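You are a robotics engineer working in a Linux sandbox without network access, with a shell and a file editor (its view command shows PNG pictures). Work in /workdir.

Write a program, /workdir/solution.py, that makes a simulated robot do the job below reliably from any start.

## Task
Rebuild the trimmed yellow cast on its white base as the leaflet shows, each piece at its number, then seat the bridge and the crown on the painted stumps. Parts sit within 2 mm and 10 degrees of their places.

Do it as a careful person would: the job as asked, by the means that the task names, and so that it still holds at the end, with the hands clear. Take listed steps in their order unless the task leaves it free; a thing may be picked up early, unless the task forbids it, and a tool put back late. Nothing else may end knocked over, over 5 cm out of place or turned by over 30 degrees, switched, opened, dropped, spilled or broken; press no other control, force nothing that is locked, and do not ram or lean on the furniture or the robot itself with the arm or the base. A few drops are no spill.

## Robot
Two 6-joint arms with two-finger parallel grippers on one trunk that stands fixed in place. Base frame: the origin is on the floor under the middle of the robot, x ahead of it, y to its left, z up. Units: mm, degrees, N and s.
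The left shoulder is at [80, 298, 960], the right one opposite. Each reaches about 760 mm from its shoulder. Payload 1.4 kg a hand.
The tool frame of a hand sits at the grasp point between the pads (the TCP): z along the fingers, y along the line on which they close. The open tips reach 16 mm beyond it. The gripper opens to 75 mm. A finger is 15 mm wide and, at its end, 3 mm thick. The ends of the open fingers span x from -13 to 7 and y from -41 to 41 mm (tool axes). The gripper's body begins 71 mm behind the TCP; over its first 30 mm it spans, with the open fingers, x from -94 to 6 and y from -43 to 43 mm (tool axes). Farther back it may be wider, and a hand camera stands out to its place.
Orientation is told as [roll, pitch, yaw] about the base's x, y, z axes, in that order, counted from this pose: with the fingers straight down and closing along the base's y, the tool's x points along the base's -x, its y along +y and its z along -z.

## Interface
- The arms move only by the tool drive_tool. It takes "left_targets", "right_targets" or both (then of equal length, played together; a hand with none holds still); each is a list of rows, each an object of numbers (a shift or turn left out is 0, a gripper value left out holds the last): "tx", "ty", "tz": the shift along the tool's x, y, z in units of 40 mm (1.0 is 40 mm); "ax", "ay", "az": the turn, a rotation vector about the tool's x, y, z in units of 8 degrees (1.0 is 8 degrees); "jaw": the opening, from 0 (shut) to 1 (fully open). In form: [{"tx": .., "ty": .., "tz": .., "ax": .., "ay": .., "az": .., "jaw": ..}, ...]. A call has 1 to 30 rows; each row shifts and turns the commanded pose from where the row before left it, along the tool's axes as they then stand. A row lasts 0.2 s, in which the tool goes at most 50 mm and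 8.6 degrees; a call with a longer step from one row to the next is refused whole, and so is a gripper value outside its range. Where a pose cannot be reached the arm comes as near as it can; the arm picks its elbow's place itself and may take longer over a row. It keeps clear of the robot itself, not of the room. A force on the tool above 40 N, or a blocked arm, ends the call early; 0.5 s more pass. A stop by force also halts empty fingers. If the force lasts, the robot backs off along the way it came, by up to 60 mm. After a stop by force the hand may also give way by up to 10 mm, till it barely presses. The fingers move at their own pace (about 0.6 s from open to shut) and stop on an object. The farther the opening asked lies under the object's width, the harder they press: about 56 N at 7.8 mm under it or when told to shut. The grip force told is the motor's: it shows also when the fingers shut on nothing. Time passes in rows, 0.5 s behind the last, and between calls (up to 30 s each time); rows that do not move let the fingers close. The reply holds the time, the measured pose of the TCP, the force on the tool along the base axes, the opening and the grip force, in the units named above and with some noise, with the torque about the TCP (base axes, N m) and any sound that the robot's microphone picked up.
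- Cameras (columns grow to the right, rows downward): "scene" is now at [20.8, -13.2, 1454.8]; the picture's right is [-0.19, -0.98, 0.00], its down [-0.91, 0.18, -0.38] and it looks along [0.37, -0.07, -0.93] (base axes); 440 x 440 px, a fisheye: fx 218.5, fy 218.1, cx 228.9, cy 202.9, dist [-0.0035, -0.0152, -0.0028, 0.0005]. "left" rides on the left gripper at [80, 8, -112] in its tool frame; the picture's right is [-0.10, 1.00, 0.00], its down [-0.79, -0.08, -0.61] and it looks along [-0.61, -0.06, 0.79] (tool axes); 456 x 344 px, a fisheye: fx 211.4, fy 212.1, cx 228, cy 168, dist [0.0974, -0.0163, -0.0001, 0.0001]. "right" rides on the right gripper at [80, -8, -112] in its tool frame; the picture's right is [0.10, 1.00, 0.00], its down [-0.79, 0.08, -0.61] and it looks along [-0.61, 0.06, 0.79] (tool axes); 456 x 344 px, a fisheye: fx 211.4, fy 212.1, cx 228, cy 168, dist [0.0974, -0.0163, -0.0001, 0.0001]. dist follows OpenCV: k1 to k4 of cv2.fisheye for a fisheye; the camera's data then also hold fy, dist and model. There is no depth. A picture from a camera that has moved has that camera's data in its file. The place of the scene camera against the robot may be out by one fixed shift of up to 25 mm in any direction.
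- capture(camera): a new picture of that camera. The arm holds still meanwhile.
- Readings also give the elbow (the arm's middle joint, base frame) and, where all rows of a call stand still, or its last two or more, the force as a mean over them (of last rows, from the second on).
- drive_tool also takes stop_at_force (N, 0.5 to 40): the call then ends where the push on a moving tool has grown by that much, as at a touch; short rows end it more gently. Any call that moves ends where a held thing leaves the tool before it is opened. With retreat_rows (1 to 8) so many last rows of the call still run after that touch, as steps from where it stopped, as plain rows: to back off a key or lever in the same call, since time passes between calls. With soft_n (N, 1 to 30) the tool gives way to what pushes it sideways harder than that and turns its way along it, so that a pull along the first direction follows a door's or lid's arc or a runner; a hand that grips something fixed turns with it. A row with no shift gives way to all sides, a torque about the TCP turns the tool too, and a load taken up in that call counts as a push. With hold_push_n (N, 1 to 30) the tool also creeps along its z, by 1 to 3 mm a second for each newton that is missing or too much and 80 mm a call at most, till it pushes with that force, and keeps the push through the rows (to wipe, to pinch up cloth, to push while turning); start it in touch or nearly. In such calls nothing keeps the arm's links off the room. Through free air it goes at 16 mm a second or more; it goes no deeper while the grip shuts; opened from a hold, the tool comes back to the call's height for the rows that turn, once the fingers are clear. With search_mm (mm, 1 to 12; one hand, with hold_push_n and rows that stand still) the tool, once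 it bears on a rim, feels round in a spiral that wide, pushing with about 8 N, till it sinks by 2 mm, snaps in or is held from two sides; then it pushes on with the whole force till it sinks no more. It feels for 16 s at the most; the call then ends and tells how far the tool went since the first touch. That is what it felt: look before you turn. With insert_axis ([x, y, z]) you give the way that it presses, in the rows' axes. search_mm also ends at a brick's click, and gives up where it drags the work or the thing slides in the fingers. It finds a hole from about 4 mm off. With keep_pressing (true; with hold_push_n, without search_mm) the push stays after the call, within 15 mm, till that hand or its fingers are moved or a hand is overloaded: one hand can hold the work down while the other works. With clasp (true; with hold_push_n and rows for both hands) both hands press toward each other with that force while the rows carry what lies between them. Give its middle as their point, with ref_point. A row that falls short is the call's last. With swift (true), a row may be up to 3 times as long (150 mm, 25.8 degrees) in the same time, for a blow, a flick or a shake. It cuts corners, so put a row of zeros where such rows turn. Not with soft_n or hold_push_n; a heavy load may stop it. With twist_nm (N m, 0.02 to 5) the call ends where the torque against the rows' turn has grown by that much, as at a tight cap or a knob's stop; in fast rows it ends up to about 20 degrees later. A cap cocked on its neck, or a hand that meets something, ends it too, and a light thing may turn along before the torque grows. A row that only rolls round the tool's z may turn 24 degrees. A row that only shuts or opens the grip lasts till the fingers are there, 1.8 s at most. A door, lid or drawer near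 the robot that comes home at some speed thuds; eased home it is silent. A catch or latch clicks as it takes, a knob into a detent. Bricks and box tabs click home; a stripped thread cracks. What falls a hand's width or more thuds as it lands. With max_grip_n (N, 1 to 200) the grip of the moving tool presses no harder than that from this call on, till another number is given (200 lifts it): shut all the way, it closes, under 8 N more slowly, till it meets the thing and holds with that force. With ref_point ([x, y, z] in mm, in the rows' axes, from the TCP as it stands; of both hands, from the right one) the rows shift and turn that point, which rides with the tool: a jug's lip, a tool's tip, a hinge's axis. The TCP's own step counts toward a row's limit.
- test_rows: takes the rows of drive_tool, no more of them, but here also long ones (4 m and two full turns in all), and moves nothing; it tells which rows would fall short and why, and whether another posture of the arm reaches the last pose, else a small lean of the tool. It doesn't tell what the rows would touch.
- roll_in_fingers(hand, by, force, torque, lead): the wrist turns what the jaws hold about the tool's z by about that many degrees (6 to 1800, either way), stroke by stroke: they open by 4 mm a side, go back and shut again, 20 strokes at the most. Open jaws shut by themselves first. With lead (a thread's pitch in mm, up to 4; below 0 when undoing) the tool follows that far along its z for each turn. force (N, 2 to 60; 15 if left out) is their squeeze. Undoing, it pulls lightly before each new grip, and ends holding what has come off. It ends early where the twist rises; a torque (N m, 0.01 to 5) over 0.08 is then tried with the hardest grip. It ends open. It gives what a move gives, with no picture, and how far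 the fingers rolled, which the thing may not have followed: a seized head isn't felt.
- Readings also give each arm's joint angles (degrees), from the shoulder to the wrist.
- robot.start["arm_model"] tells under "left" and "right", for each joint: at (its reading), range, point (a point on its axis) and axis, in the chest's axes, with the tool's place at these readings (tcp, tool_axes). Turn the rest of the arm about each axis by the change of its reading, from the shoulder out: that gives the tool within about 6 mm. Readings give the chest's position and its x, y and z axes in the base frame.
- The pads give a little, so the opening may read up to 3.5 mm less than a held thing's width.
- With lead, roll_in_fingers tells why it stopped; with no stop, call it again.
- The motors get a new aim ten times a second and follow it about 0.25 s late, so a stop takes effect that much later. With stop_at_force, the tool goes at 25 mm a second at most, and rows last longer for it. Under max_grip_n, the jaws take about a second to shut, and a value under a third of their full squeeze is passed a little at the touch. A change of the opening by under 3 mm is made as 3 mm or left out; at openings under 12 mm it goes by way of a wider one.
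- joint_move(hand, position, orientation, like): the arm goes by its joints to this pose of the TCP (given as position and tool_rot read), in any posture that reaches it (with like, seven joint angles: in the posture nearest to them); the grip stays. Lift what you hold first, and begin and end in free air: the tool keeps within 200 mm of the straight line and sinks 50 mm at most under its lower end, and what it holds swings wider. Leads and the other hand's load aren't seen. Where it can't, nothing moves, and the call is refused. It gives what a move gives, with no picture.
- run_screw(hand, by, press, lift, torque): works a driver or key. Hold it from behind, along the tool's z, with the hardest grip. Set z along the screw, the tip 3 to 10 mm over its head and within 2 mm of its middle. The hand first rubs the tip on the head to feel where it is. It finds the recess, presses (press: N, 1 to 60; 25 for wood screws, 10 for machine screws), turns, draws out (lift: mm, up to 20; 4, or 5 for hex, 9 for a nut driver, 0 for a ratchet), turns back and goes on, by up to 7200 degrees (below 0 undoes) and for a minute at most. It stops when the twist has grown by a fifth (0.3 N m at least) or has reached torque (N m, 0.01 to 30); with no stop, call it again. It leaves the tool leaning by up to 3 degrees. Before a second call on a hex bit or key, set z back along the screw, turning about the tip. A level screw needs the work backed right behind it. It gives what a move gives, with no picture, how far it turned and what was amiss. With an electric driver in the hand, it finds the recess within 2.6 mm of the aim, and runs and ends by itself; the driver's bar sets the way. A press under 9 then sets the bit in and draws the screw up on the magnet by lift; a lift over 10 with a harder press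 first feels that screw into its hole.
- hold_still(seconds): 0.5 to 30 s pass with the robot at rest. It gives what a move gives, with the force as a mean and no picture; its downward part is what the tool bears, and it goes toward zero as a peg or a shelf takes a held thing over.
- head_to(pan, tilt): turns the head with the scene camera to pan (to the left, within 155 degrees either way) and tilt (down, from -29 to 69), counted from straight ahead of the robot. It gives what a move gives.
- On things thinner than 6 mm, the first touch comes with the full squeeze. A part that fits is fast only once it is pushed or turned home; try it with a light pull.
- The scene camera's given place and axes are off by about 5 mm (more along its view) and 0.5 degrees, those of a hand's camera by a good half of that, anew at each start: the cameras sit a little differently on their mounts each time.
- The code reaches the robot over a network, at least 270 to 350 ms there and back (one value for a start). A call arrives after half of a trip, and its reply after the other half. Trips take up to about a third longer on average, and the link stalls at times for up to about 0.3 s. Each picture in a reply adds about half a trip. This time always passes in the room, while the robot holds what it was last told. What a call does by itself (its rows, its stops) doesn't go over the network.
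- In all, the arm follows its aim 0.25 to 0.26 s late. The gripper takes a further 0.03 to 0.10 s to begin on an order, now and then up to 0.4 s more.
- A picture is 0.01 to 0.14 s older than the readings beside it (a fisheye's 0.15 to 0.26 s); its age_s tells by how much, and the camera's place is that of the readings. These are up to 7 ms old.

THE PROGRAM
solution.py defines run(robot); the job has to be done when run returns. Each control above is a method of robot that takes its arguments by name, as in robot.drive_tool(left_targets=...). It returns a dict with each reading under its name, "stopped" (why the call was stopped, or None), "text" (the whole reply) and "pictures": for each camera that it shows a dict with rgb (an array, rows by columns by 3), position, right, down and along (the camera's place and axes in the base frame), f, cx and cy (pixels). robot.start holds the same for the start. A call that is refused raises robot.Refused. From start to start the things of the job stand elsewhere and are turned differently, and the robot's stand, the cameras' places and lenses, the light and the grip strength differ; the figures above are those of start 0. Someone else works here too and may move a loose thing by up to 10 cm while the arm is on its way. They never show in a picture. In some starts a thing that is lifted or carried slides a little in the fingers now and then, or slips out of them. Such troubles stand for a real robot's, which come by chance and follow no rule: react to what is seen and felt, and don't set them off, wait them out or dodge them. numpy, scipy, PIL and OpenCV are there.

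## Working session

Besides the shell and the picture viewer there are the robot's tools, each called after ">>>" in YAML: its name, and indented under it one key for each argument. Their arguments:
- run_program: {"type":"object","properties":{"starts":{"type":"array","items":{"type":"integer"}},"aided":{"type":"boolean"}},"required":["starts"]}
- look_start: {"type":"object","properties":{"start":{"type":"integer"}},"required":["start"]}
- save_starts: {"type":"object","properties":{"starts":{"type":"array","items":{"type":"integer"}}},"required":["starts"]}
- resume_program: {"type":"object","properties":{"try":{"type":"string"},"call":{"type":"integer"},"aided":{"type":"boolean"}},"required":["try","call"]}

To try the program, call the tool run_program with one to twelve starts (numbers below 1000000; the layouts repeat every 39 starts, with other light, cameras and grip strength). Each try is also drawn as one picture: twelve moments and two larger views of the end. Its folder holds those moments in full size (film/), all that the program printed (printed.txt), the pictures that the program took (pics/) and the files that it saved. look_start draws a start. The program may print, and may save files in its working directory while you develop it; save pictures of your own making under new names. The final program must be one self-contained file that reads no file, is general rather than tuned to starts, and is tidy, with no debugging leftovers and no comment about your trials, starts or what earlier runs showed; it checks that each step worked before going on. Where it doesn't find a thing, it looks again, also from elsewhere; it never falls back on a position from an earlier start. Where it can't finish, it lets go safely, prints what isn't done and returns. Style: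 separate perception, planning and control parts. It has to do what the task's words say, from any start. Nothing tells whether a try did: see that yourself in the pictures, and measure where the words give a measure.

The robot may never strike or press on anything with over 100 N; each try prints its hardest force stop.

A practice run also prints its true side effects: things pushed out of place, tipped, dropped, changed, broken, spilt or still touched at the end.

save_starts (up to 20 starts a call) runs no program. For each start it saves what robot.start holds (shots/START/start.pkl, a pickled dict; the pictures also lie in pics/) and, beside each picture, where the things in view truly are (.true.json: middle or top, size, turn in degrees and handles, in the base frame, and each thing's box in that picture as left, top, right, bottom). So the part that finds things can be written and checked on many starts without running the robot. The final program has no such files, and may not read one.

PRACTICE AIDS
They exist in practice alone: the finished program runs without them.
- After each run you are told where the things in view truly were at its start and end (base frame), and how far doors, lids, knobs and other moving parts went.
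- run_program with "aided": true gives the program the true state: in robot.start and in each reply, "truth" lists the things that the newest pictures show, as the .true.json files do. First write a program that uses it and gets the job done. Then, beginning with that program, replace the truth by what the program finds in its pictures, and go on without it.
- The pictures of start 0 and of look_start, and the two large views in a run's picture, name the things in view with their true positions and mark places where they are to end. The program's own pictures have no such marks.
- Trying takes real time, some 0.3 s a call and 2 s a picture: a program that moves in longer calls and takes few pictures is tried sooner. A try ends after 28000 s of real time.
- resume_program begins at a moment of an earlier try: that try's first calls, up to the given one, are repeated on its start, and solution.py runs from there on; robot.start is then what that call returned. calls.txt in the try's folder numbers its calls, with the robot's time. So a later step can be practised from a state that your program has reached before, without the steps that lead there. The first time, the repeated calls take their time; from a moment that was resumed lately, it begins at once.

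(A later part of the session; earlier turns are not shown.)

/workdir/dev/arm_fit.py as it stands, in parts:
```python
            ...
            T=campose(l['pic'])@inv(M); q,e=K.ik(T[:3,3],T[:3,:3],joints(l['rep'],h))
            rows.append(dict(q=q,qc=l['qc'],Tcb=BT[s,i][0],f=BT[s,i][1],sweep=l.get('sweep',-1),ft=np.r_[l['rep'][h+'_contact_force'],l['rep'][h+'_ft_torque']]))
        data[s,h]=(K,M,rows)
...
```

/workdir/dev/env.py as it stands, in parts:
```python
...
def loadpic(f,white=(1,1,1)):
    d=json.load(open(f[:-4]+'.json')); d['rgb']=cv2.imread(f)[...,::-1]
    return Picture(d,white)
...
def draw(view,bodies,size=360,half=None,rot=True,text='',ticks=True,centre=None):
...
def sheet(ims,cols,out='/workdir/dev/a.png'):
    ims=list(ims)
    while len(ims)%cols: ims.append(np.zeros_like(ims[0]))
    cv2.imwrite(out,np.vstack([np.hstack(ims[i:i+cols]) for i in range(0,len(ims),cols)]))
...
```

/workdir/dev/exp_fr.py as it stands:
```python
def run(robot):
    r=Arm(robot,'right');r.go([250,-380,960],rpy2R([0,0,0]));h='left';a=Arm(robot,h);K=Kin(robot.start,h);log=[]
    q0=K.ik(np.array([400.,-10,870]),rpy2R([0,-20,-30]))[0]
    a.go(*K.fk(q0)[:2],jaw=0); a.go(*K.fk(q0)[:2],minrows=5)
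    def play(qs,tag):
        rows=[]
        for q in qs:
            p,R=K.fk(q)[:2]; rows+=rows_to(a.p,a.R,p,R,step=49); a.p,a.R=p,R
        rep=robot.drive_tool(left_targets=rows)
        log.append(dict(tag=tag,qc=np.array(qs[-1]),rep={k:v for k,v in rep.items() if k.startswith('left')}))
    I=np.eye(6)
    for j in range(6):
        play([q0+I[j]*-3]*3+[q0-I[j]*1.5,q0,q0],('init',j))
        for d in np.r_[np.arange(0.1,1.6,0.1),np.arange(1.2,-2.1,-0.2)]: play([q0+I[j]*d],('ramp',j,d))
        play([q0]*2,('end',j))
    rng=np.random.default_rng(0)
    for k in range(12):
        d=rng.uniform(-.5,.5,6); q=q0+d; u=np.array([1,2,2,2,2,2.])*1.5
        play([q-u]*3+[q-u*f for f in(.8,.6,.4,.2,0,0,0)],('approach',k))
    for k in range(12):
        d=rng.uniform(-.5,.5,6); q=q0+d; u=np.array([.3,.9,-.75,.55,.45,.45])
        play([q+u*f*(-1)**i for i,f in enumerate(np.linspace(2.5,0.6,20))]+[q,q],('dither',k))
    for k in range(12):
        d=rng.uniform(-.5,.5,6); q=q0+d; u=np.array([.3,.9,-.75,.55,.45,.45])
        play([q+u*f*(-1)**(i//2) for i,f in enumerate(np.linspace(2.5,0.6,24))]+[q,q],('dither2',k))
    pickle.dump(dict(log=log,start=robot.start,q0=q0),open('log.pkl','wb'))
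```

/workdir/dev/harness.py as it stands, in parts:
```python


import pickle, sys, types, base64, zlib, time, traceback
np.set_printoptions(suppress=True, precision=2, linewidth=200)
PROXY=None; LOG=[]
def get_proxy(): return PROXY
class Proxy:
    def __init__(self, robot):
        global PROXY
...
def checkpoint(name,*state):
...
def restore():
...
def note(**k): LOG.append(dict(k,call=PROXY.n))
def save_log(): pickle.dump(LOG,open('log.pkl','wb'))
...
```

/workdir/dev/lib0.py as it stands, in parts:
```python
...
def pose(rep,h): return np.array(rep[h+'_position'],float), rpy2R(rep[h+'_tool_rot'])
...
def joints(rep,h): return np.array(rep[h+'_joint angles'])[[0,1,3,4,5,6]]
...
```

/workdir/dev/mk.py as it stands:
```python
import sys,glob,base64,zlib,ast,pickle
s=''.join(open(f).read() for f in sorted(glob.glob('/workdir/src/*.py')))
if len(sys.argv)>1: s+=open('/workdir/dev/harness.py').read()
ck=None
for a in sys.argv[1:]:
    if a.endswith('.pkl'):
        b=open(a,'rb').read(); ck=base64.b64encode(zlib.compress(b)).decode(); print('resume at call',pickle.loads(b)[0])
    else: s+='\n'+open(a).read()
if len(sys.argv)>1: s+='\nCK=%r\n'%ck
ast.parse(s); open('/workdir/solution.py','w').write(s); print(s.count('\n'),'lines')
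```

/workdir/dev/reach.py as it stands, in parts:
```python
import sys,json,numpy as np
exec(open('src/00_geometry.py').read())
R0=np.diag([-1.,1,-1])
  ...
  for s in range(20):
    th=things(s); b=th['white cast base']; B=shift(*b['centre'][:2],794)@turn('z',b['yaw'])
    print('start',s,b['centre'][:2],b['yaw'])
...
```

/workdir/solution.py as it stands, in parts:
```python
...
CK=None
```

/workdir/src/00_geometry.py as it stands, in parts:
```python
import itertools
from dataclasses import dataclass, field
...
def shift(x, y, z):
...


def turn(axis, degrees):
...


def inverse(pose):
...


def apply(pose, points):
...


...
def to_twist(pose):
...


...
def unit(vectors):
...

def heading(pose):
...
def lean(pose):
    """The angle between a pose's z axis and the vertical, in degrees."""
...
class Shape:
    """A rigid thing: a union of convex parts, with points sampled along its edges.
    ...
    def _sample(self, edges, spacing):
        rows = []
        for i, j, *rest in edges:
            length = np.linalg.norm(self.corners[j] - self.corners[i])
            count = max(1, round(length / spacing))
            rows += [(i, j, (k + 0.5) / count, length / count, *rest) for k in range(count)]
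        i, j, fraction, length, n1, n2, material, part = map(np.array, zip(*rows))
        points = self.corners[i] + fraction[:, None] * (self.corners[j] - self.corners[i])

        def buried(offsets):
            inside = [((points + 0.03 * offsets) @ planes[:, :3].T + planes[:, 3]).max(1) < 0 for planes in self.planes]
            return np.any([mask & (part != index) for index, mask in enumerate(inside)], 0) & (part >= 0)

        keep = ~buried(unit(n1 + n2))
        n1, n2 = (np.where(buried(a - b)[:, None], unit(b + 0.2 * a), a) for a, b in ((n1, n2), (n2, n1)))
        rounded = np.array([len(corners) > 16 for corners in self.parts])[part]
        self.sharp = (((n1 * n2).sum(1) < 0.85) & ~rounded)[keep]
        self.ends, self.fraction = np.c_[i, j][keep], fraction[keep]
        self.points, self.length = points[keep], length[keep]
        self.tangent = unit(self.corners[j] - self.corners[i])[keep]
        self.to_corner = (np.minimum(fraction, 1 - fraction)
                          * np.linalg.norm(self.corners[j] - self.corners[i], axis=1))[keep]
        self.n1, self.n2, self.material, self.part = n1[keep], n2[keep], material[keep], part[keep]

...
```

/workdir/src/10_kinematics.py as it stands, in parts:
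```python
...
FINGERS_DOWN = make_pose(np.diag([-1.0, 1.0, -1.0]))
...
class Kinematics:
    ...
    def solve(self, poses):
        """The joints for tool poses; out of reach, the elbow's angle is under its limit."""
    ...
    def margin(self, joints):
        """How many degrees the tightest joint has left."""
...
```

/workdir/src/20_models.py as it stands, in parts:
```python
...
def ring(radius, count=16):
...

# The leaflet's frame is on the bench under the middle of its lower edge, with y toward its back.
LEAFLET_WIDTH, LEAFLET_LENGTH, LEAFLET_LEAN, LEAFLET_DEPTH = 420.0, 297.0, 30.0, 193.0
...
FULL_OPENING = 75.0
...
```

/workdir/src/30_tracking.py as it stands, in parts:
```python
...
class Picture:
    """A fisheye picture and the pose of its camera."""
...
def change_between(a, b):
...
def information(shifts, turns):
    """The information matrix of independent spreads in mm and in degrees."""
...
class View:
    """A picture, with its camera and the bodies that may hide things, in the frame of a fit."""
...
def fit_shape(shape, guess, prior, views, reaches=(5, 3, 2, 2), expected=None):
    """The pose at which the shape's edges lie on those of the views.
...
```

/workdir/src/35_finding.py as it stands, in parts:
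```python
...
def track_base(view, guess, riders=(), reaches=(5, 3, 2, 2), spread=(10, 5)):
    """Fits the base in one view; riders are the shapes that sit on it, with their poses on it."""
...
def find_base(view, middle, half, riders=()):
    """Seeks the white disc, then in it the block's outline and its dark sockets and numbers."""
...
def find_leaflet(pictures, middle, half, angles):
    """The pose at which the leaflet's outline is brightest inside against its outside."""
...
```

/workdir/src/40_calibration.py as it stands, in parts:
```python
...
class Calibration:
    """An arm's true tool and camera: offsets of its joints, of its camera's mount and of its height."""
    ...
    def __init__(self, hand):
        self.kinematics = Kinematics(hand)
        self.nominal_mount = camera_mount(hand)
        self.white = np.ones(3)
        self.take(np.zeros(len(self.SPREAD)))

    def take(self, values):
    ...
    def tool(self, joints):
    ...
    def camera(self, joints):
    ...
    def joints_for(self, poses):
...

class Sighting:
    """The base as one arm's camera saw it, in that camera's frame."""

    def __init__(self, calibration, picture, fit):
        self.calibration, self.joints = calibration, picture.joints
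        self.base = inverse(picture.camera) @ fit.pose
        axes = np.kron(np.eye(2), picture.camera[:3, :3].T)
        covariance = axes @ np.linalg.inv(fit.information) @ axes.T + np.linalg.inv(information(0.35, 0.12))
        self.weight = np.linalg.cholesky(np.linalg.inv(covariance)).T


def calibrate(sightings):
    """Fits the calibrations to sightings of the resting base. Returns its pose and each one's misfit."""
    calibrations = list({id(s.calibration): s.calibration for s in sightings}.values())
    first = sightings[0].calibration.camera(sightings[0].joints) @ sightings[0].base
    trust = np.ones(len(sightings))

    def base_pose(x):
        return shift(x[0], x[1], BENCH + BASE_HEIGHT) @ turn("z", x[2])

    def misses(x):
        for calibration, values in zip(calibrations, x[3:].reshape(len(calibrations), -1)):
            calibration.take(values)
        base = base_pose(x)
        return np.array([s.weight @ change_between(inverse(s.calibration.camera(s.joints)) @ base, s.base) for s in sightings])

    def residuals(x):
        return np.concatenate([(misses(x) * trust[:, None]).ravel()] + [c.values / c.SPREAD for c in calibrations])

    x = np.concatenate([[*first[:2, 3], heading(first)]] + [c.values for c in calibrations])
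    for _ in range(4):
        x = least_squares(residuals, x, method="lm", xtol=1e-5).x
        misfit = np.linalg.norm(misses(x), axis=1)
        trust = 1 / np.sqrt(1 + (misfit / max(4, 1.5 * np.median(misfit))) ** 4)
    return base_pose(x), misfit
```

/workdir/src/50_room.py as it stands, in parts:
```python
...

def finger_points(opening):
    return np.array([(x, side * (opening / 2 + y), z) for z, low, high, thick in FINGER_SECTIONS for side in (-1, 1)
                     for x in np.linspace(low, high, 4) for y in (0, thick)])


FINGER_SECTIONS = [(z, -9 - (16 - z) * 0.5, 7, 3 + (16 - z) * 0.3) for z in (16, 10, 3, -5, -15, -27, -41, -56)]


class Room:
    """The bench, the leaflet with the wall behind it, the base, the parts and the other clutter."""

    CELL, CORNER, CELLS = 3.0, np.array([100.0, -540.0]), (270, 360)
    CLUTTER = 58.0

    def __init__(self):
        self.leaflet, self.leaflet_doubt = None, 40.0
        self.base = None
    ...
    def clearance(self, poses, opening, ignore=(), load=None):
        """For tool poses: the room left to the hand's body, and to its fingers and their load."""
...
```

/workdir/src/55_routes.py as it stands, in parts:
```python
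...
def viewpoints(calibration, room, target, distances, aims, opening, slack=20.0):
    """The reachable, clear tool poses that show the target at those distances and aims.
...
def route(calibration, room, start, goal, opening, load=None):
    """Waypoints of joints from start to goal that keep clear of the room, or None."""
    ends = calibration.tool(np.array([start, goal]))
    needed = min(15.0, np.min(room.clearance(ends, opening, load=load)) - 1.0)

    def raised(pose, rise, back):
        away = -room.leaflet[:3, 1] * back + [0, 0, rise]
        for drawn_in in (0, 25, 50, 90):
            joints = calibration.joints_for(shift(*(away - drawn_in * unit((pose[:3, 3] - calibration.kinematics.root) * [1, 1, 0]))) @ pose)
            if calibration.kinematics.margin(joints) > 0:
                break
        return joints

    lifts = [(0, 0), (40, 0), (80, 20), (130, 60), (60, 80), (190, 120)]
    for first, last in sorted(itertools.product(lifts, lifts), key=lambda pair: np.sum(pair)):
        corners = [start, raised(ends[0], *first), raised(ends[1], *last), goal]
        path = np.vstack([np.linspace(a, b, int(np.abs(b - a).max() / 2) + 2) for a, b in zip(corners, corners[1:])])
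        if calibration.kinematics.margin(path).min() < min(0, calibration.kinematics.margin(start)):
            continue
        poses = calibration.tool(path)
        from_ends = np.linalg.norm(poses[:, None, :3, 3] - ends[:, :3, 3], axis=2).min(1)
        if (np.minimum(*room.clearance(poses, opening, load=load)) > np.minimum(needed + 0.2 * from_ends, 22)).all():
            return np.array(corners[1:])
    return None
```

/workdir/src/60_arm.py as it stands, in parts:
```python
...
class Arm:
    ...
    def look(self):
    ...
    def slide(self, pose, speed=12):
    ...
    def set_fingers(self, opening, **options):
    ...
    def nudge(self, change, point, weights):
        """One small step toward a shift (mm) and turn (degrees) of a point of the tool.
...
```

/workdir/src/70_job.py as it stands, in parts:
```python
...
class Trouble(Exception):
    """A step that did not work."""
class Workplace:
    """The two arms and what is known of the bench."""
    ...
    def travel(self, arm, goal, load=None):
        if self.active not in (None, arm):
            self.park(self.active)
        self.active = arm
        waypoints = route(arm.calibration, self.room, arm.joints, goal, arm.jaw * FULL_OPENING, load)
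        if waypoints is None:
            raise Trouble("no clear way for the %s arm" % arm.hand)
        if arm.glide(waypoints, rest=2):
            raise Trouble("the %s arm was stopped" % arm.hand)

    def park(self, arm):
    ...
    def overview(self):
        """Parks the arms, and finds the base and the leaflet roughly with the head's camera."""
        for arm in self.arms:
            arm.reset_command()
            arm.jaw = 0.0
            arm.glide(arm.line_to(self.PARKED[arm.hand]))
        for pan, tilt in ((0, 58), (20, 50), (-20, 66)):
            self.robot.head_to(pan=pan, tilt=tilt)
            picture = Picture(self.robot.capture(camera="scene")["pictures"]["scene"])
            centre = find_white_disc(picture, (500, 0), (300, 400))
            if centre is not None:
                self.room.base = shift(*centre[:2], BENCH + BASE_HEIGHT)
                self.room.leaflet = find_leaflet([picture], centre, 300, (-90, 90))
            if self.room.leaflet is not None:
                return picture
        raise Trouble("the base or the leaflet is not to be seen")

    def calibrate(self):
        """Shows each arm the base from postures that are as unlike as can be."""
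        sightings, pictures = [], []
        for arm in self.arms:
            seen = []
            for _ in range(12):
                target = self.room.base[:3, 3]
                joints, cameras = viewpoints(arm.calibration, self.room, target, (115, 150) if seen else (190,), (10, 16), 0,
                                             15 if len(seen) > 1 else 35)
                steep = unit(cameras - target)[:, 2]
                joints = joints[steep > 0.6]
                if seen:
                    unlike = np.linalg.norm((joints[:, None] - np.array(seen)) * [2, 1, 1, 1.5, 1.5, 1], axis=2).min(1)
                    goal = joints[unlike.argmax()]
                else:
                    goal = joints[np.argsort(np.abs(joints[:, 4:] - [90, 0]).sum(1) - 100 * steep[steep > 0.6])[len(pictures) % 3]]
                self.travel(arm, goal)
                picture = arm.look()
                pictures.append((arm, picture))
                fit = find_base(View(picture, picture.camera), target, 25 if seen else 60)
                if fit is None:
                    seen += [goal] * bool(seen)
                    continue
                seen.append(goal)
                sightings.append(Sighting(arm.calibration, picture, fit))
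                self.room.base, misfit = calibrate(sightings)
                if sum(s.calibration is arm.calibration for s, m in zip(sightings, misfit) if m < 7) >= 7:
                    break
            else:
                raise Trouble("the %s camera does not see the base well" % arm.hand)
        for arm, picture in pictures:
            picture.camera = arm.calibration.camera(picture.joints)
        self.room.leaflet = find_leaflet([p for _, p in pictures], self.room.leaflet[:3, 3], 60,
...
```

```bash
cd /workdir; python - <<'E'
f='src/20_models.py'; s=open(f).read()
a=s.index("# The leaflet's frame")
new='''# The cast is an arch that is sawn into seven pieces. Places on it are lengths from the front's middle.
# A piece's frame is at the root of its peg, with x along the arch and -y pointing out of it.
PIECE_NAMES = ("red die", "gap piece", "blue die", "short front piece", "long front piece", "green die", "molar piece")
CUTS = (-53.0, -43.2, -32.6, -24.6, 0.0, 32.6, 43.2, 53.0)
PEG_PLACES = (-48.3, -37.82, -28.64, -12.31, 16.31, 37.82, 48.3)
SAW_GAP, PEG_LENGTH = 0.6, 9.6
# Half of a cross-section, as (y, z).
DIE_SECTION = ((7, 0), (7, 10.4), (4.0, 13.6))
GAP_SECTION = ((7, 0), (7, 9.85), (4.05, 11.7), (1.4, 12.5))
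GUM_SECTION = ((7, 0), (7, 9.6), (4.4, 12.3), (1.7, 13.9))
# Place, width, depth, height, and the share of the width and of the depth that is left near the top.
TEETH = ((2.5, 4.1, 5.1, 20.6, 1.0, 0.54), (8.2, 4.8, 5.1, 20.7, 1.0, 0.54), (14.65, 5.8, 7.2, 20.6, 0.82, 0.59),
         (21.4, 5.6, 8.1, 19.8, 1.0, 0.94), (28.6, 6.4, 8.3, 19.7, 0.91, 0.94), (48.3, 9.0, 9.6, 21.0, 0.95, 0.95))
# Length, outer width and inner width, at the root and at the tip.
SMALL_PEG, LARGE_PEG = ((6.94, 3.9, 2.7), (5.9, 2.75, 1.9)), ((6.94, 7.9, 4.8), (5.9, 6.5, 4.0))
# The colour, and the width and depth at the foot and at the top.
STUMPS = {0: ("red", (5.7, 8.1), (4.6, 5.5)), 2: ("blue", (3.9, 6.1), (3.0, 4.1)), 5: ("green", (5.7, 8.1), (4.6, 5.5))}


def arch_pose(place):
    x = 26.04 * np.sin(np.linspace(-1.5, 1.5, 601))
    y = 23.83 - 46.87 * (1 - np.abs(x / 26.04) ** 2.25) ** (1 / 2.25)
    length = np.r_[0, np.cumsum(np.hypot(np.diff(x), np.diff(y)))]
    angle = np.degrees(np.arctan2(np.gradient(y), np.gradient(x)))
    x, y, angle = (np.interp(place + length[-1] / 2, length, column) for column in (x, y, angle))
    return shift(x, y, 0) @ turn("z", angle)


def oval(width, depth, height, squareness=2.6):
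    circle = ring(1, 16)[1::2]
    outline = np.sign(circle) * np.abs(circle) ** (2 / squareness) * [0.52 * width, 0.52 * depth]
    return np.c_[outline, np.full(len(outline), height)]


def tooth(width, depth, height, upper_width, upper_depth):
    upper = width * upper_width, depth * upper_depth
    return np.vstack([oval(0.81 * width, 0.81 * depth, 12.6), oval(width, depth, 14.9),
                      oval(*upper, height - 1.6), oval(0.62 * upper[0], 0.55 * upper[1], height)])


def piece_shape(index):
    own = inverse(arch_pose(PEG_PLACES[index]))
    start, end = CUTS[index] + SAW_GAP / 2, CUTS[index + 1] - SAW_GAP / 2
    teeth = [(side * place, size) for place, *size in TEETH for side in (-1, 1)
             if start < side * place < end and index not in STUMPS]
    half = DIE_SECTION if index in STUMPS else GUM_SECTION if teeth else GAP_SECTION
    section = [(0, side * y, z) for y, z in half for side in (-1, 1)]
    slices = [apply(own @ arch_pose(place), section) for place in np.linspace(start, end, max(1, len(teeth)) + 1)]
    parts = [(np.vstack(pair), "yellow") for pair in zip(slices, slices[1:])]
    parts += [(apply(own @ arch_pose(place), tooth(*size)), "yellow") for place, size in teeth]
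    peg = zip(LARGE_PEG if len(teeth) > 1 else SMALL_PEG, (0.3, -PEG_LENGTH))
    parts.append(([(side * width / 2, y * length / 2, z) for (length, outer, inner), z in peg
                   for y, width in ((-1, outer), (1, inner)) for side in (-1, 1)], "yellow"))
    if index in STUMPS:
        colour, foot, top = STUMPS[index]
        parts.append((np.vstack([oval(*foot, 13.4, 6), oval(*top, 18.0, 6)]), colour))
    return Shape(parts)


@dataclass(eq=False)
class Part:
    """A thing to be placed, and its seat in the base's frame."""
    name: str
    shape: Shape
    seat: np.ndarray


PIECES = [Part(name, piece_shape(index), arch_pose(PEG_PLACES[index])) for index, name in enumerate(PIECE_NAMES)]

'''
s=s[:a]+new+s[a:]
s+='''

# Cuts through a finger: z, the x of its back edge, and from the closing plane the y of the inner
# and outer face at its front edge and of the inner face at its back edge.
FINGER_FRONT = 6.0
FINGER_CUTS = ((15.4, -6.7, 0.0, 2.55, 0.0), (-11.7, -32.0, 1.2, 7.44, 1.2), (-38.0, -64.0, 3.0, 18.4, 5.0), (-60.0, -90.0, 4.0, 24.0, 6.0))


@functools.lru_cache(maxsize=None)
def fingers_shape(tenths):
    """Both fingers in the tool's frame, at an opening in tenths of a mm."""
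    parts = []
    for side in (-1, 1):
        cuts = [[(x, side * (tenths / 20 + y), z) for x, y in ((FINGER_FRONT, inner), (FINGER_FRONT, outer), (back, rear), (back, rear + 0.5 * outer))]
                for z, back, inner, outer, rear in FINGER_CUTS]
        parts += [(cuts[0] + cuts[1], "black"), (cuts[1] + cuts[2], "black"), (cuts[2] + cuts[3], "hidden")]
    return Shape(parts, spacing=1.5)


def fingers(opening):
    return fingers_shape(max(0, round(10 * opening)))
'''
open(f,'w').write(s)
f='src/00_geometry.py'; s=open(f).read()
s=s.replace("import itertools","import functools\nimport itertools")
s=s.replace("& ~rounded)[keep]",'& ~rounded & (material != "black"))[keep]')
open(f,'w').write(s)

f='src/40_calibration.py'; s=open(f).read()
s=s.replace('''        self.white = np.ones(3)
''','''        self.white = np.ones(3)
        self.fingers = None
''')
s=s.replace('''class Sighting:
    """The base as one arm's camera saw it, in that camera's frame."""

    def __init__(self, calibration, picture, fit):
        self.calibration, self.joints = calibration, picture.joints
        self.base = inverse(picture.camera) @ fit.pose
        axes = np.kron(np.eye(2), picture.camera[:3, :3].T)
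        covariance = axes @ np.linalg.inv(fit.information) @ axes.T + np.linalg.inv(information(0.35, 0.12))
        self.weight = np.linalg.cholesky(np.linalg.inv(covariance)).T
''','''class Sighting:
    """A thing as one arm's camera saw it, in that camera's frame."""

    def __init__(self, calibration, view, fit, doubt=(0.35, 0.12)):
        self.calibration, self.joints = calibration, view.picture.joints
        self.pose = inverse(view.camera) @ fit.pose
        axes = np.kron(np.eye(2), view.camera[:3, :3].T)
        covariance = axes @ np.linalg.inv(fit.information) @ axes.T + np.linalg.inv(information(*doubt))
        self.weight = np.linalg.cholesky(np.linalg.inv(covariance)).T

    def miss(self, camera, pose):
        return self.weight @ change_between(inverse(camera) @ pose, self.pose)


def sight_fingers(calibration, pictures):
    """Tells the calibration where its camera sees the open fingers. Returns whether it does."""
    views = [View(picture, calibration.nominal_mount) for picture in pictures]
    fit = fit_shape(fingers(pictures[0].opening), np.eye(4), information(3.5, 0.4), views, (12, 8, 6, 4, 3, 2))
    if fit.support > 0.6:
        calibration.fingers = Sighting(calibration, views[0], fit, (0.1, 1.0))
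    return fit.support > 0.6
''')
s=s.replace("@ sightings[0].base","@ sightings[0].pose")
s=s.replace("np.array([s.weight @ change_between(inverse(s.calibration.camera(s.joints)) @ base, s.base) for s in sightings])","np.array([s.miss(s.calibration.camera(s.joints), base) for s in sightings])")
s=s.replace("[c.values / c.SPREAD for c in calibrations])","[c.values / c.SPREAD for c in calibrations]\n                              + [c.fingers.miss(c.mount, np.eye(4)) for c in calibrations if c.fingers])")
open(f,'w').write(s)

f='src/50_room.py'; s=open(f).read()
a=s.index("def finger_points"); b=s.index("class Room")
s=s[:a]+'''def finger_points(opening):
    """Points on the fingers, close together near the tips."""
    z = np.array([16, 13, 10, 6, 1, -5, -12, -21, -32, -45, -58.0])
    cuts = np.array(FINGER_CUTS)[::-1]
    back, inner, outer = (np.interp(z, cuts[:, 0], cuts[:, k]) for k in (1, 2, 3))
    x = np.linspace(back, FINGER_FRONT + 0.5, 6)
    return np.vstack([np.stack(np.broadcast_arrays(x, side * (opening / 2 + y), z), -1).reshape(-1, 3)
                      for side in (-1, 1) for y in (inner, outer)])


'''+s[b:]
open(f,'w').write(s)

f='src/70_job.py'; s=open(f).read()
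s=s.replace("sightings.append(Sighting(arm.calibration, picture, fit))","sightings.append(Sighting(arm.calibration, view, fit))")
s=s.replace("                fit = find_base(View(picture, picture.camera), target, 25 if seen else 60)\n","""                view = View(picture, picture.camera, [(fingers(arm.opening), arm.tool)])
                fit = find_base(view, target, 25 if seen else 60)
                if len(seen) < 2:
                    sight_fingers(arm.calibration, [p for a, p in pictures if a is arm])
                arm.jaw = 0.0 if seen and arm.calibration.fingers else 1.0
""")
s=s.replace("            arm.jaw = 0.0\n            arm.glide","            arm.glide")
s=s.replace("(10, 16), 0,\n","(10, 16), arm.jaw * FULL_OPENING,\n")
open(f,'w').write(s)
E
cat > dev/exp_c.py <<'E'
def truth_pose(w,th,part):
    b=th['white cast base']; W=w.room.base@inverse(shift(*b['centre'][:2],794)@turn('z',b['yaw'])); t=th[part.name]; c=part.shape.corners
    return W@shift(*t['centre'])@turn('z',t['yaw'])@shift(*-(c.min(0)+c.max(0))/2)
def grip_pose(gx,gz,tilt,flip):
    G=turn('z',flip)@turn('y',-tilt)@FINGERS_DOWN
    tips=apply(G,[(-5.5,0,16),(6.5,0,16)]); low=tips[tips[:,2].argmin()] if abs(tilt)>5 else tips.mean(0)
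    return shift(gx-tips.mean(0)[0]*.5-low[0]*.5,0,gz-low[2])@G
def fmt(c): return c*[1,1,1,57.3,57.3,57.3]
def rec(a,tag=''):
    r=a.reply; h=a.hand; note(kind='state',tag=tag,hand=h,joints=a.joints,cmd=a.kinematics.solve(a.command),F=r[h+'_contact_force'],Tq=r[h+'_ft_torque'],text=r['text'],tool=a.tool)
def shot(a,**k):
    j=a.joints.copy(); p=a.look(); note(kind='pic',hand=a.hand,camera=p.camera,joints=p.joints,tool=a.tool,opening=a.opening,rgb=np.uint8(p.rgb),dj=a.joints-j,**k); return p
def tru(name):
    t=[t for t in PROXY.last.get('truth',[]) if t['name']==name]
    return (t[0]['centre'],t[0]['yaw'],t[0]['tilt']) if t else None
def locate(w,a,part,guess,n=2):
    tgt=apply(guess,[0,0,8]); J,C=viewpoints(a.calibration,w.room,tgt,(110,),(8,14),a.jaw*75,12); d=unit(C-tgt); views=[]; used=[]
    for k in range(n):
        cost=np.abs(d[:,2]-.7)*3+np.abs(J[:,4]-90)/100+sum(3*np.maximum(d@u-.5,0) for u in used); i=cost.argmin(); used.append(d[i])
        w.travel(a,J[i]); p=shot(a,part=part.name,what='locate'); views.append(View(p,p.camera,[],information(1.0,.3)))
        f=fit_shape(part.shape,guess,information(5,(.3,.3,4)),views,(10,7,5,3,2) if k==0 else (6,4,3,2)); guess=f.pose; LOG[-1]['pose']=f.poses[-1]
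    print('located',round(f.support,2),f.pose[:3,3],round(heading(f.pose),1)); return f.pose
def pick(w,a,part,P,G,force=25,opening=26):
    a.jaw=opening/75; pre=shift(0,0,30)@P@G; w.travel(a,a.calibration.joints_for(pre))
    for h in (30,12,0):
        a.slide(shift(0,0,h)@P@G,8)
        for it in range(4):
            p=shot(a,part=part.name,what='approach'); T=a.tool; v=View(p,p.camera,[(fingers(a.opening),T)])
            sight=unit(P[:3,3]-p.camera[:3,3]); pr=information(2.5,(.4,.4,2)); pr[:3,:3]+=np.outer([0,0,1],[0,0,1])*4
            f=fit_shape(part.shape,P,pr,[v],(6,4,3,2)); P=f.pose; LOG[-1]['pose']=P
            e=change_between(T@shift(0,0,12),shift(0,0,h)@P@G@shift(0,0,12)); print(' h',h,round(f.support,2),fmt(e))
            if h>0 or np.abs(e[:3]).max()<1.0: break
            a.nudge(fmt(e),(0,0,12),np.diag([1,1,1,.5,.5,.5]))
    held=inverse(T)@P
    a.set_fingers(0,max_grip_n=force); a.set_fingers(0); print('grip',a.opening,a.reply[a.hand+'_grip_force'])
    p=shot(a,part=part.name,what='closed'); held[1,3]=(inverse(G))[1,3]
    a.slide(shift(0,0,30)@a.tool,6); rec(a,'lifted')
    p=shot(a,part=part.name,what='held')
    f=fit_shape(part.shape,held,information((1,.3,1),(1,2,1)),[View(p,a.calibration.mount,[(fingers(a.opening),np.eye(4))])],(4,3,2)); LOG[-1]['pose']=a.tool@f.pose
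    print('held',round(f.support,2),fmt(change_between(inverse(G),f.pose)),a.opening,tru(part.name)); return f.pose
def relative(w,a,part,held,riders=()):
    p=shot(a,part=part.name,what='above'); T=a.tool; fg=fingers(a.opening)
    fb=track_base(View(p,p.camera,[(fg,T),(part.shape,T@held)]),w.room.base,riders,(6,4,2,2),(3,1))
    fh=fit_shape(part.shape,held,information(.5,1),[View(p,a.calibration.mount,[(fg,np.eye(4))]+[(s,inverse(T)@fb.pose@q) for s,q in riders])],(3,2))
    LOG[-1].update(base=fb.pose,pose=T@fh.pose)
    rel=inverse(fb.pose@part.seat)@T@fh.pose
    return fb,fh,rel
def options(w,part,P):
    out=[]
    for a in w.arms:
        for flip in(0,180):
            for tilt in range(-20,51,10):
                G=grip_pose(0,4,tilt,flip); S=w.room.base@part.seat
                m=a.kinematics.margin(a.calibration.joints_for(np.array([P@G,shift(0,0,30)@P@G,S@G,shift(0,0,35)@S@G]))).min()
                if m>3: out.append((a.hand,flip,tilt,round(m)))
    return out
def run(robot):
    robot=Proxy(robot)
    try:
        if CK: w,th=restore()
        else:
            th={t['name']:t for t in robot.start['truth']}
            w=Workplace(robot); w.overview(); w.calibrate(); w.pictures=None; print(w.misfit.round(1),[a.calibration.values for a in w.arms]); w.park(w.active); checkpoint('cal',w,th)
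        w.room.heights[:]=25
        for part in PIECES: print(part.name,options(w,part,truth_pose(w,th,part)))
        part=PIECES[0]; P=truth_pose(w,th,part); o=min(options(w,part,P),key=lambda o:abs(o[2]-10)-o[3]*.3); print(o)
        a=w.arms[o[0]=='right']; w.room.heights[:]=0; P=locate(w,a,part,P); G=grip_pose(0,4,o[2],o[1])
        held=pick(w,a,part,P,G); w.room.heights[:]=25
        w.travel(a,a.calibration.joints_for(w.room.base@part.seat@shift(0,0,22)@inverse(held)),apply(held,part.shape.corners))
        fb,fh,rel=relative(w,a,part,held); print(round(fb.support,2),round(fh.support,2),fmt(to_twist(rel)))
        w.room.base=fb.pose; checkpoint('above',w,th,w.arms.index(a),fh.pose)
    finally: save_log()
E
python dev/mk.py dev/exp_c.py
```

```text
1238 lines
```

>>> run_program:
  starts: [5]
  aided: true

```text
start 5: the program crashed; ended at 74 s after 27 calls; force stops 0; side effects: none; picture: runs/013_start5/film.png
truly, at the start (base frame, mm): white cast base middle [467.0, 113.0, 767.0], turned -132.0 degrees; red die middle [252.0, 52.0, 754.0], turned -119.0 degrees; gap piece middle [420.0, 264.0, 751.0], turned 113.0 degrees; blue die middle [467.0, 228.0, 754.0], turned 32.0 degrees; short front piece middle [358.0, 145.0, 760.0], turned -45.0 degrees; long front piece middle [535.0, -156.0, 755.0], turned 154.0 degrees; green die middle [378.0, 60.0, 754.0], turned 174.0 degrees; molar piece middle [447.0, 14.0, 745.0], turned 144.0 degrees; porcelain bridge middle [410.0, 200.0, 766.0], turned -45.0 degrees; wooden die rack middle [357.0, 145.0, 753.0], turned -45.0 degrees; cast leaflet middle [707.0, 167.0, 873.0], turned -44.0 degrees
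truly, at the end (base frame, mm): white cast base middle [467.0, 113.0, 767.0], turned -132.0 degrees; gap piece middle [420.0, 264.0, 751.0], turned 113.0 degrees; blue die middle [467.0, 228.0, 754.0], turned 32.0 degrees; short front piece middle [358.0, 145.0, 760.0], turned -45.0 degrees; green die middle [378.0, 60.0, 754.0], turned 174.0 degrees; molar piece middle [447.0, 14.0, 745.0], turned 144.0 degrees; porcelain bridge middle [410.0, 200.0, 766.0], turned -45.0 degrees; porcelain crown middle [554.0, 2.0, 766.0], turned -45.0 degrees; wooden die rack middle [357.0, 145.0, 753.0], turned -45.0 degrees; wooden die rack middle [527.0, -25.0, 753.0], turned -45.0 degrees; blue polishing lens middle [650.0, -6.0, 764.0], turned -45.0 degrees; cast leaflet middle [707.0, 167.0, 873.0], turned -44.0 degrees; black sanding drum middle [669.0, -25.0, 767.0], turned -45.0 degrees; green polishing cone middle [688.0, -44.0, 770.0], turned -45.0 degrees; blue drying rack middle [688.0, -45.0, 749.0], turned -45.0 degrees; white felt wheel middle [707.0, -64.0, 763.0], turned -45.0 degrees
Traceback (most recent call last):
  File "solution.py", line 1227, in run
    w=Workplace(robot); w.overview(); w.calibrate(); w.pictures=None; print(w.misfit.round(1),[a.calibration.values for a in w.arms]); w.park(w.active); checkpoint('cal',w,th)
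                                      ~~~~~~~~~~~^^
  File "solution.py", line 1112, in calibrate
    goal = joints[unlike.argmax()]
                  ~~~~~~~~~~~~~^^
ValueError: attempt to get argmax of an empty sequence
```

```bash
cd /workdir; ls runs/013_start5/pics/*.png | tr '\n' ' '; cat > dev/t.py <<'E'
exec(open('/workdir/dev/env.py').read())
S=[]
for h in('left','right'):
  c=Calibration(h); P=[]
  for f in sorted(glob.glob(f'runs/013_start5/pics/*_{h}.png'))[1:]:
    p=loadpic(f); p.joints=c.kinematics.solve(p.camera@inverse(c.nominal_mount)); p.camera=c.camera(p.joints); p.opening=75; P.append(p)
    if len(P)<2: print(sight_fingers(c,P), to_twist(c.nominal_mount@c.fingers.pose), 1/np.sqrt(np.diag(c.fingers.weight.T@c.fingers.weight)))
    v=View(p,p.camera); fit=find_base(v,np.array([467,125,794.]),60); print(f,fit and (round(fit.support,2),fit.pose[:3,3],round(lean(fit.pose),1)))
    if fit: S.append(Sighting(c,v,fit)); b,m=calibrate(S); print(b[:2,3],m,c.values)
E
python dev/t.py
```

```text
runs/013_start5/pics/000_left.png runs/013_start5/pics/000_right.png runs/013_start5/pics/000_scene.png runs/013_start5/pics/007_scene.png runs/013_start5/pics/009_left.png runs/013_start5/pics/013_left.png runs/013_start5/pics/017_left.png runs/013_start5/pics/021_left.png runs/013_start5/pics/024_left.png runs/013_start5/pics/026_left.png runs/013_start5/pics/030_left.png runs/013_start5/pics/033_left.png runs/013_start5/pics/038_right.png True [-0.63 -2.55  0.2   0.01 -0.    0.01] [0.12 0.11 0.14 0.02 0.02 0.02]
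runs/013_start5/pics/009_left.png (np.float64(0.96), array([468.76, 105.46, 794.05]), np.float64(1.0))
[464.48 109.65] [0.02] [ 0.    0.04  0.03  0.88 -0.1   0.19  0.61  2.18 -0.25 -0.12  0.02 -0.1  -0.01]
runs/013_start5/pics/013_left.png (np.float64(0.98), array([463.43, 111.51, 795.29]), np.float64(0.4))
[465.43 109.4 ] [2.46 2.35] [ 0.    0.19 -0.3   0.82 -0.11  0.56  0.17  1.83 -0.74 -0.26  0.3  -0.16 -0.96]
runs/013_start5/pics/017_left.png (np.float64(0.99), array([466.57, 105.52, 795.21]), np.float64(0.6))
[463.05 108.19] [0.87 8.23 1.08] [ 0.   -0.13  0.25  0.8  -0.15  1.62  0.34  1.72 -0.58 -0.36  0.19 -0.08 -0.64]
runs/013_start5/pics/021_left.png (np.float64(0.98), array([464.63, 108.99, 793.71]), np.float64(0.2))
[463.33 108.65] [1.92 5.16 3.37 3.42] [-0.   -0.18  0.56  0.47 -0.24  1.36  0.4   1.61 -0.78 -0.36  0.24 -0.17  0.02]
runs/013_start5/pics/024_left.png (np.float64(0.97), array([463.33, 107.97, 794.33]), np.float64(0.2))
[463.31 108.22] [1.52 6.81 1.74 5.14 1.92] [-0.   -0.07  0.39  0.58 -0.18  1.48  0.41  1.63 -0.68 -0.35  0.21 -0.17  0.08]
runs/013_start5/pics/026_left.png (np.float64(0.99), array([463.31, 107.43, 794.52]), np.float64(0.3))
[463.2  107.84] [1.99 7.88 1.32 5.98 1.41 2.41] [ 0.   -0.08  0.38  0.57 -0.2   1.61  0.3   1.72 -0.66 -0.34  0.24 -0.11 -0.12]
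runs/013_start5/pics/030_left.png (np.float64(0.99), array([463.48, 108.51, 794.  ]), np.float64(0.3))
[463.17 108.18] [1.69 7.5  1.52 5.23 2.   2.95 2.83] [ 0.   -0.15  0.47  0.53 -0.17  1.67  0.3   1.79 -0.66 -0.36  0.24 -0.03 -0.24]
runs/013_start5/pics/033_left.png (np.float64(0.99), array([464.09, 109.51, 793.4 ]), np.float64(0.1))
[463.32 108.49] [1.87 5.61 2.43 4.02 2.51 3.97 2.3  2.85] [-0.   -0.11  0.53  0.43 -0.21  1.49  0.37  1.64 -0.82 -0.37  0.28 -0.12  0.37]
True [ 3.29  0.93 -3.98  0.   -0.   -0.  ] [0.12 0.11 0.14 0.02 0.02 0.02]
runs/013_start5/pics/038_right.png (np.float64(0.97), array([460.  ,  95.61, 784.24]), np.float64(5.5))
[471.31 126.24] [1.87 5.6  2.46 4.01 2.52 3.99 2.29 2.84 0.22] [ 2.15 -0.18 -0.1  -4.15  0.89 -3.24 -3.2  -0.7   4.01  0.13 -0.05 -0.01 -0.01]
```

```bash
cd /workdir; cat > dev/t.py <<'E'
exec(open('/workdir/dev/env.py').read())
room=Room(); room.base=shift(452.5,-40,794); room.leaflet=shift(564,-22,740)@turn('z',-43.2); c=Calibration('left')
j,cam=viewpoints(c,room,room.base[:3,3],(190,),(10,16),0,35); st=unit(cam-room.base[:3,3])[:,2]; j=j[st>.6]
g=j[np.argsort(np.abs(j[:,4:]-[90,0]).sum(1)-100*st[st>.6])[0]]; s=c.kinematics.solve(Workplace.PARKED['left']); print(len(j),g,s)
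path=np.linspace(s,g,15); T=c.tool(path); print(np.c_[T[:,:3,3],np.array(room.clearance(T,0)).T])
print(route(c,room,s,g,0))
E
python dev/t.py
```

```text
85 [41.66 53.55 49.34 55.06 86.55 -8.57] [ -5.74 -15.31 110.94  84.37  90.    -5.74]
[[ 215.    320.   1010.     25.45   45.48]
 [ 244.73  311.43 1011.68   15.05   35.47]
 [ 274.27  299.42 1011.61    7.52   28.28]
 [ 303.17  283.94 1009.78    3.16   24.2 ]
 [ 330.94  265.04 1006.18    2.23   23.51]
 [ 357.09  242.85 1000.81    4.93   26.4 ]
 [ 381.17  217.55  993.71   11.42   30.87]
 [ 402.73  189.39  984.9    21.77   29.04]
 [ 421.39  158.66  974.44   34.19   32.67]
 [ 436.78  125.71  962.39   44.87   38.9 ]
 [ 448.61   90.96  948.82   54.66   47.25]
 [ 456.6    54.83  933.81   63.43   57.64]
 [ 460.58   17.79  917.48   74.44   70.39]
 [ 460.41  -19.66  899.92   87.51   84.65]
 [ 456.03  -57.03  881.25  102.41   65.98]]
None
```

```bash
cd /workdir; python - <<'E'
f='src/55_routes.py'; s=open(f).read()
a=s.index("    lifts = [(0, 0)")
s=s[:a]+'''    def stretch(a, b, straight):
        joints = np.linspace(a, b, int(np.abs(b - a).max() / 2.5) + 2)
        if straight:
            poses = calibration.tool(joints)
            poses[:, :3, 3] = np.linspace(poses[0, :3, 3], poses[-1, :3, 3], len(poses))
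            joints = calibration.joints_for(poses)
        return joints[1:]

    lifts = [(0, 0), (40, 0), (80, 20), (130, 60), (60, 80), (190, 120)]
    for first, last in sorted(itertools.product(lifts, lifts), key=lambda pair: np.sum(pair)):
        up, over = raised(ends[0], *first), raised(ends[1], *last)
        for straight in (False, True):
            path = np.vstack([stretch(start, up, False), stretch(up, over, straight), stretch(over, goal, False)])
            if calibration.kinematics.margin(path).min() < min(0, calibration.kinematics.margin(start) - 0.1):
                continue
            poses = calibration.tool(path)
            from_ends = np.linalg.norm(poses[:, None, :3, 3] - ends[:, :3, 3], axis=2).min(1)
            if (np.minimum(*room.clearance(poses, opening, load=load)) > np.minimum(needed + 0.15 * from_ends, 20)).all():
                return path
    return None
'''
open(f,'w').write(s)
f='src/70_job.py'; s=open(f).read()
a=s.index("    def calibrate(self):")
s=s[:a]+'''    def calibration_posture(self, arm, tried, seen):
        """A posture that shows the base: a plain one first, then the one that is most unlike the others."""
        target, near = self.room.base[:3, 3], seen > 1
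        for distances in ((115, 150), (150, 190), (190, 240))[0 if near else 1:]:
            joints, cameras = viewpoints(arm.calibration, self.room, target, distances, (10, 16),
                                         arm.jaw * FULL_OPENING, 15 if near else 35)
            steep = unit(cameras - target)[:, 2]
            joints, steep = joints[steep > 0.6], steep[steep > 0.6]
            if len(joints) > 20:
                break
        if not len(joints):
            raise Trouble("the %s arm cannot look at the base" % arm.hand)
        weights = [2, 1, 1, 1.5, 1.5, 1]
        unlike = np.min([np.linalg.norm((joints - other) * weights, axis=1) for other in tried or [0]], 0)
        plain = 100 * steep - np.abs(joints[:, 4:] - [90, 0]).sum(1)
        return joints[np.argmax(unlike if near else np.minimum(unlike, 40) * 3 + plain)]

    def take_base(self, pose):
        """The leaflet was found by way of the base, so it follows a better reckoning of the base."""
        self.room.leaflet = shift(*(pose - self.room.base)[:3, 3]) @ self.room.leaflet
        self.room.base = pose

    def calibrate(self):
        """Shows each arm the base, and its own fingers, until their places are known."""
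        sightings, pictures = [], []
        for arm in self.arms:
            tried, own = [], []
            for _ in range(14):
                seen = sum(s.calibration is arm.calibration for s in sightings)
                arm.jaw = 0.0 if seen > 1 and arm.calibration.fingers else 1.0
                tried.append(self.calibration_posture(arm, tried, seen))
                self.travel(arm, tried[-1])
                own.append(arm.look())
                if arm.jaw:
                    sight_fingers(arm.calibration, own)
                view = View(own[-1], own[-1].camera, [(fingers(arm.opening), arm.tool)])
                fit = find_base(view, self.room.base[:3, 3], 25 if seen else 60)
                if fit is None:
                    continue
                sightings.append(Sighting(arm.calibration, view, fit))
                base, misfit = calibrate(sightings)
                self.take_base(base)
                if sum(s.calibration is arm.calibration for s, m in zip(sightings, misfit) if m < 9) >= 7:
                    break
            else:
                raise Trouble("the %s camera does not see the base well" % arm.hand)
            pictures += [(arm, picture) for picture in own]
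            for owner, picture in pictures:
                picture.camera = owner.calibration.camera(picture.joints)
            leaflet = find_leaflet([p for _, p in pictures], self.room.leaflet[:3, 3], 60, heading(self.room.leaflet) + np.array([-8, 8]))
            if leaflet is not None:
                self.room.leaflet, self.room.leaflet_doubt = leaflet, 5.0 if arm is self.arms[-1] else 15.0
        self.misfit, self.pictures = misfit, pictures
'''
open(f,'w').write(s)
E
python dev/t.py | tail -3; python dev/mk.py dev/exp_c.py
```

```text
 [ 41.26  49.3   55.89  53.49  87.14  -7.27]
 [ 41.66  53.55  49.34  55.06  86.55  -8.57]
 [ 41.66  53.55  49.34  55.06  86.55  -8.57]]
1260 lines
```

>>> run_program:
  starts: [5]
  aided: true

```text
start 5: the program ran to its end; ended at 159 s after 65 calls; force stops 0; side effects: dc piece1 is still touched; picture: runs/014_start5/film.png
truly, at the start (base frame, mm): white cast base middle [467.0, 113.0, 767.0], turned -132.0 degrees; red die middle [252.0, 52.0, 754.0], turned -119.0 degrees; gap piece middle [420.0, 264.0, 751.0], turned 113.0 degrees; blue die middle [467.0, 228.0, 754.0], turned 32.0 degrees; short front piece middle [358.0, 145.0, 760.0], turned -45.0 degrees; long front piece middle [535.0, -156.0, 755.0], turned 154.0 degrees; green die middle [378.0, 60.0, 754.0], turned 174.0 degrees; molar piece middle [447.0, 14.0, 745.0], turned 144.0 degrees; porcelain bridge middle [410.0, 200.0, 766.0], turned -45.0 degrees; wooden die rack middle [357.0, 145.0, 753.0], turned -45.0 degrees; cast leaflet middle [707.0, 167.0, 873.0], turned -44.0 degrees
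truly, at the end (base frame, mm): white cast base middle [467.0, 113.0, 767.0], turned -132.0 degrees; red die middle [494.0, 124.0, 822.0], turned 145.0 degrees; gap piece middle [420.0, 264.0, 751.0], turned 113.0 degrees; blue die middle [467.0, 228.0, 754.0], turned 32.0 degrees; short front piece middle [364.0, 148.0, 760.0], turned -44.0 degrees; long front piece middle [535.0, -156.0, 755.0], turned 154.0 degrees; green die middle [378.0, 60.0, 754.0], turned 174.0 degrees; molar piece middle [447.0, 14.0, 745.0], turned 144.0 degrees; porcelain bridge middle [416.0, 203.0, 766.0], turned -44.0 degrees; wooden die rack middle [364.0, 148.0, 753.0], turned -44.0 degrees; wooden die rack middle [527.0, -25.0, 753.0], turned -45.0 degrees; blue polishing lens middle [650.0, -6.0, 764.0], turned -45.0 degrees; cast leaflet middle [707.0, 167.0, 873.0], turned -44.0 degrees; black sanding drum middle [669.0, -25.0, 767.0], turned -45.0 degrees; blue drying rack middle [688.0, -45.0, 749.0], turned -45.0 degrees; bur stand middle [603.0, -130.0, 751.0], turned -45.0 degrees
[1.3 2.2 4.1 2.7 5.6 3.2 2.7 2.2 3.7 6.6 6.7 2.5 7.2 5.7] [array([-2.51,  0.26,  0.18,  0.47, -0.16,  1.49,  0.57,  1.35, -0.89, -0.47,  0.2 , -0.18,  1.58]), array([ 2.29,  0.21, -0.2 , -4.47,  1.26, -2.88, -3.42, -1.61,  3.66, -0.21,  0.17, -0.21,  1.5 ])]
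CK cal 39
red die [('left', 180, 0, 6), ('left', 180, 10, 5)]
gap piece [('left', 180, 0, 10), ('left', 180, 10, 30), ('left', 180, 20, 49), ('left', 180, 30, 48), ('left', 180, 40, 45), ('left', 180, 50, 36)]
blue die []
short front piece []
long front piece [('right', 180, 40, 30), ('right', 180, 50, 42)]
green die []
molar piece []
('left', 180, 10, 5)
located 0.82 [257.29  55.93 751.99] -115.9
 h 30 0.83 [ 0.26 -2.93 -0.4   0.66 -0.52 -0.54]
 h 12 0.85 [-1.57 -1.69 -1.08  0.27 -0.28 -0.64]
 h 0 0.86 [-1.07 -3.68 -0.58 -0.3  -0.3   0.52]
 h 0 0.83 [-0.38 -1.69 -1.05  0.15 -0.23 -4.74]
 h 0 0.85 [ 0.44 -1.95 -0.77 -0.7  -0.01  0.27]
 h 0 0.86 [ 0.39 -1.84 -0.65  0.06  0.02  0.27]
grip 13.0 25.5
held 0.71 [ 1.73 -0.53  0.09 -0.03  0.89  1.59] 13.0 ([254.0, 54.0, 785.0], -119.0, 1)
0.97 0.72 [ 0.49 -0.55 23.54  0.28 -0.18  0.12]
CK above 65
```

```bash
cd /workdir; cat >> dev/env.py <<'E'
def logpic(e):
    d=json.load(open('/workdir/shots/0/pics/000_left.json')); d['rgb']=e['rgb']; p=Picture(d); p.camera=e['camera']; p.joints=e['joints']; p.opening=e['opening']; return p
def whole(p,scale=1):
    return cv2.resize(np.uint8(np.clip(p.rgb,0,255))[::-1,::-1,::-1],None,fx=scale,fy=scale,interpolation=cv2.INTER_AREA)
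E
cat > dev/t.py <<'E'
exec(open('/workdir/dev/env.py').read())
L=[e for e in pickle.load(open('runs/014_start5/log.pkl','rb')) if e['kind']=='pic']; ims=[];ims2=[]
for e in L:
    p=logpic(e); print(e['what'],e['dj'],e['tool'][:3,3],e['camera'][:3,3])
    ims.append(whole(p,.66))
    if 'pose' in e: ims2.append(draw(View(p,p.camera,[(fingers(e['opening']),e['tool'])]),[(PIECES[0].shape,e['pose'])],301,half=32,text=e['what'])[37:264])
sheet(ims[:10]+ims2[:10],5)
E
python dev/t.py
```

```text
locate [ 0.09 -0.09 -0.09  0.16  0.06  0.09] [243.16   3.91 787.44] [232.36 133.94 835.39]
locate [-0.   -0.08  0.02  0.04 -0.08  0.02] [292.98  99.93 773.46] [265.69 -16.45 844.41]
approach [ 0.01  0.02 -0.12  0.08 -0.01  0.03] [259.35  59.22 802.79] [209.75 -24.92 901.7 ]
approach [-0.04 -0.02 -0.05 -0.02 -0.09 -0.06] [260.6   57.85 784.98] [211.3  -27.4  883.09]
approach [ 0.01  0.03 -0.16  0.11 -0.05  0.02] [259.78  59.98 772.59] [210.98 -26.51 869.86]
approach [ 0.01  0.01 -0.08  0.03 -0.08  0.  ] [259.56  58.13 772.61] [211.9  -29.03 869.84]
approach [ 0.03  0.01  0.   -0.1  -0.04  0.01] [259.36  58.43 772.33] [205.64 -26.87 868.04]
approach [ 0.   -0.04  0.03 -0.08 -0.08  0.05] [259.44  58.58 772.57] [206.45 -26.52 868.87]
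closed [ 0.03  0.01 -0.02 -0.04 -0.06  0.06] [259.82  58.64 772.6 ] [207.09 -26.47 869.02]
held [-0.05 -0.03 -0.03 -0.01 -0.11 -0.03] [262.    59.72 803.31] [209.93 -25.95 899.6 ]
above [ 0.02  0.04 -0.17  0.12 -0.01  0.06] [500.99 140.11 838.73] [421.41 201.67 934.65]
```

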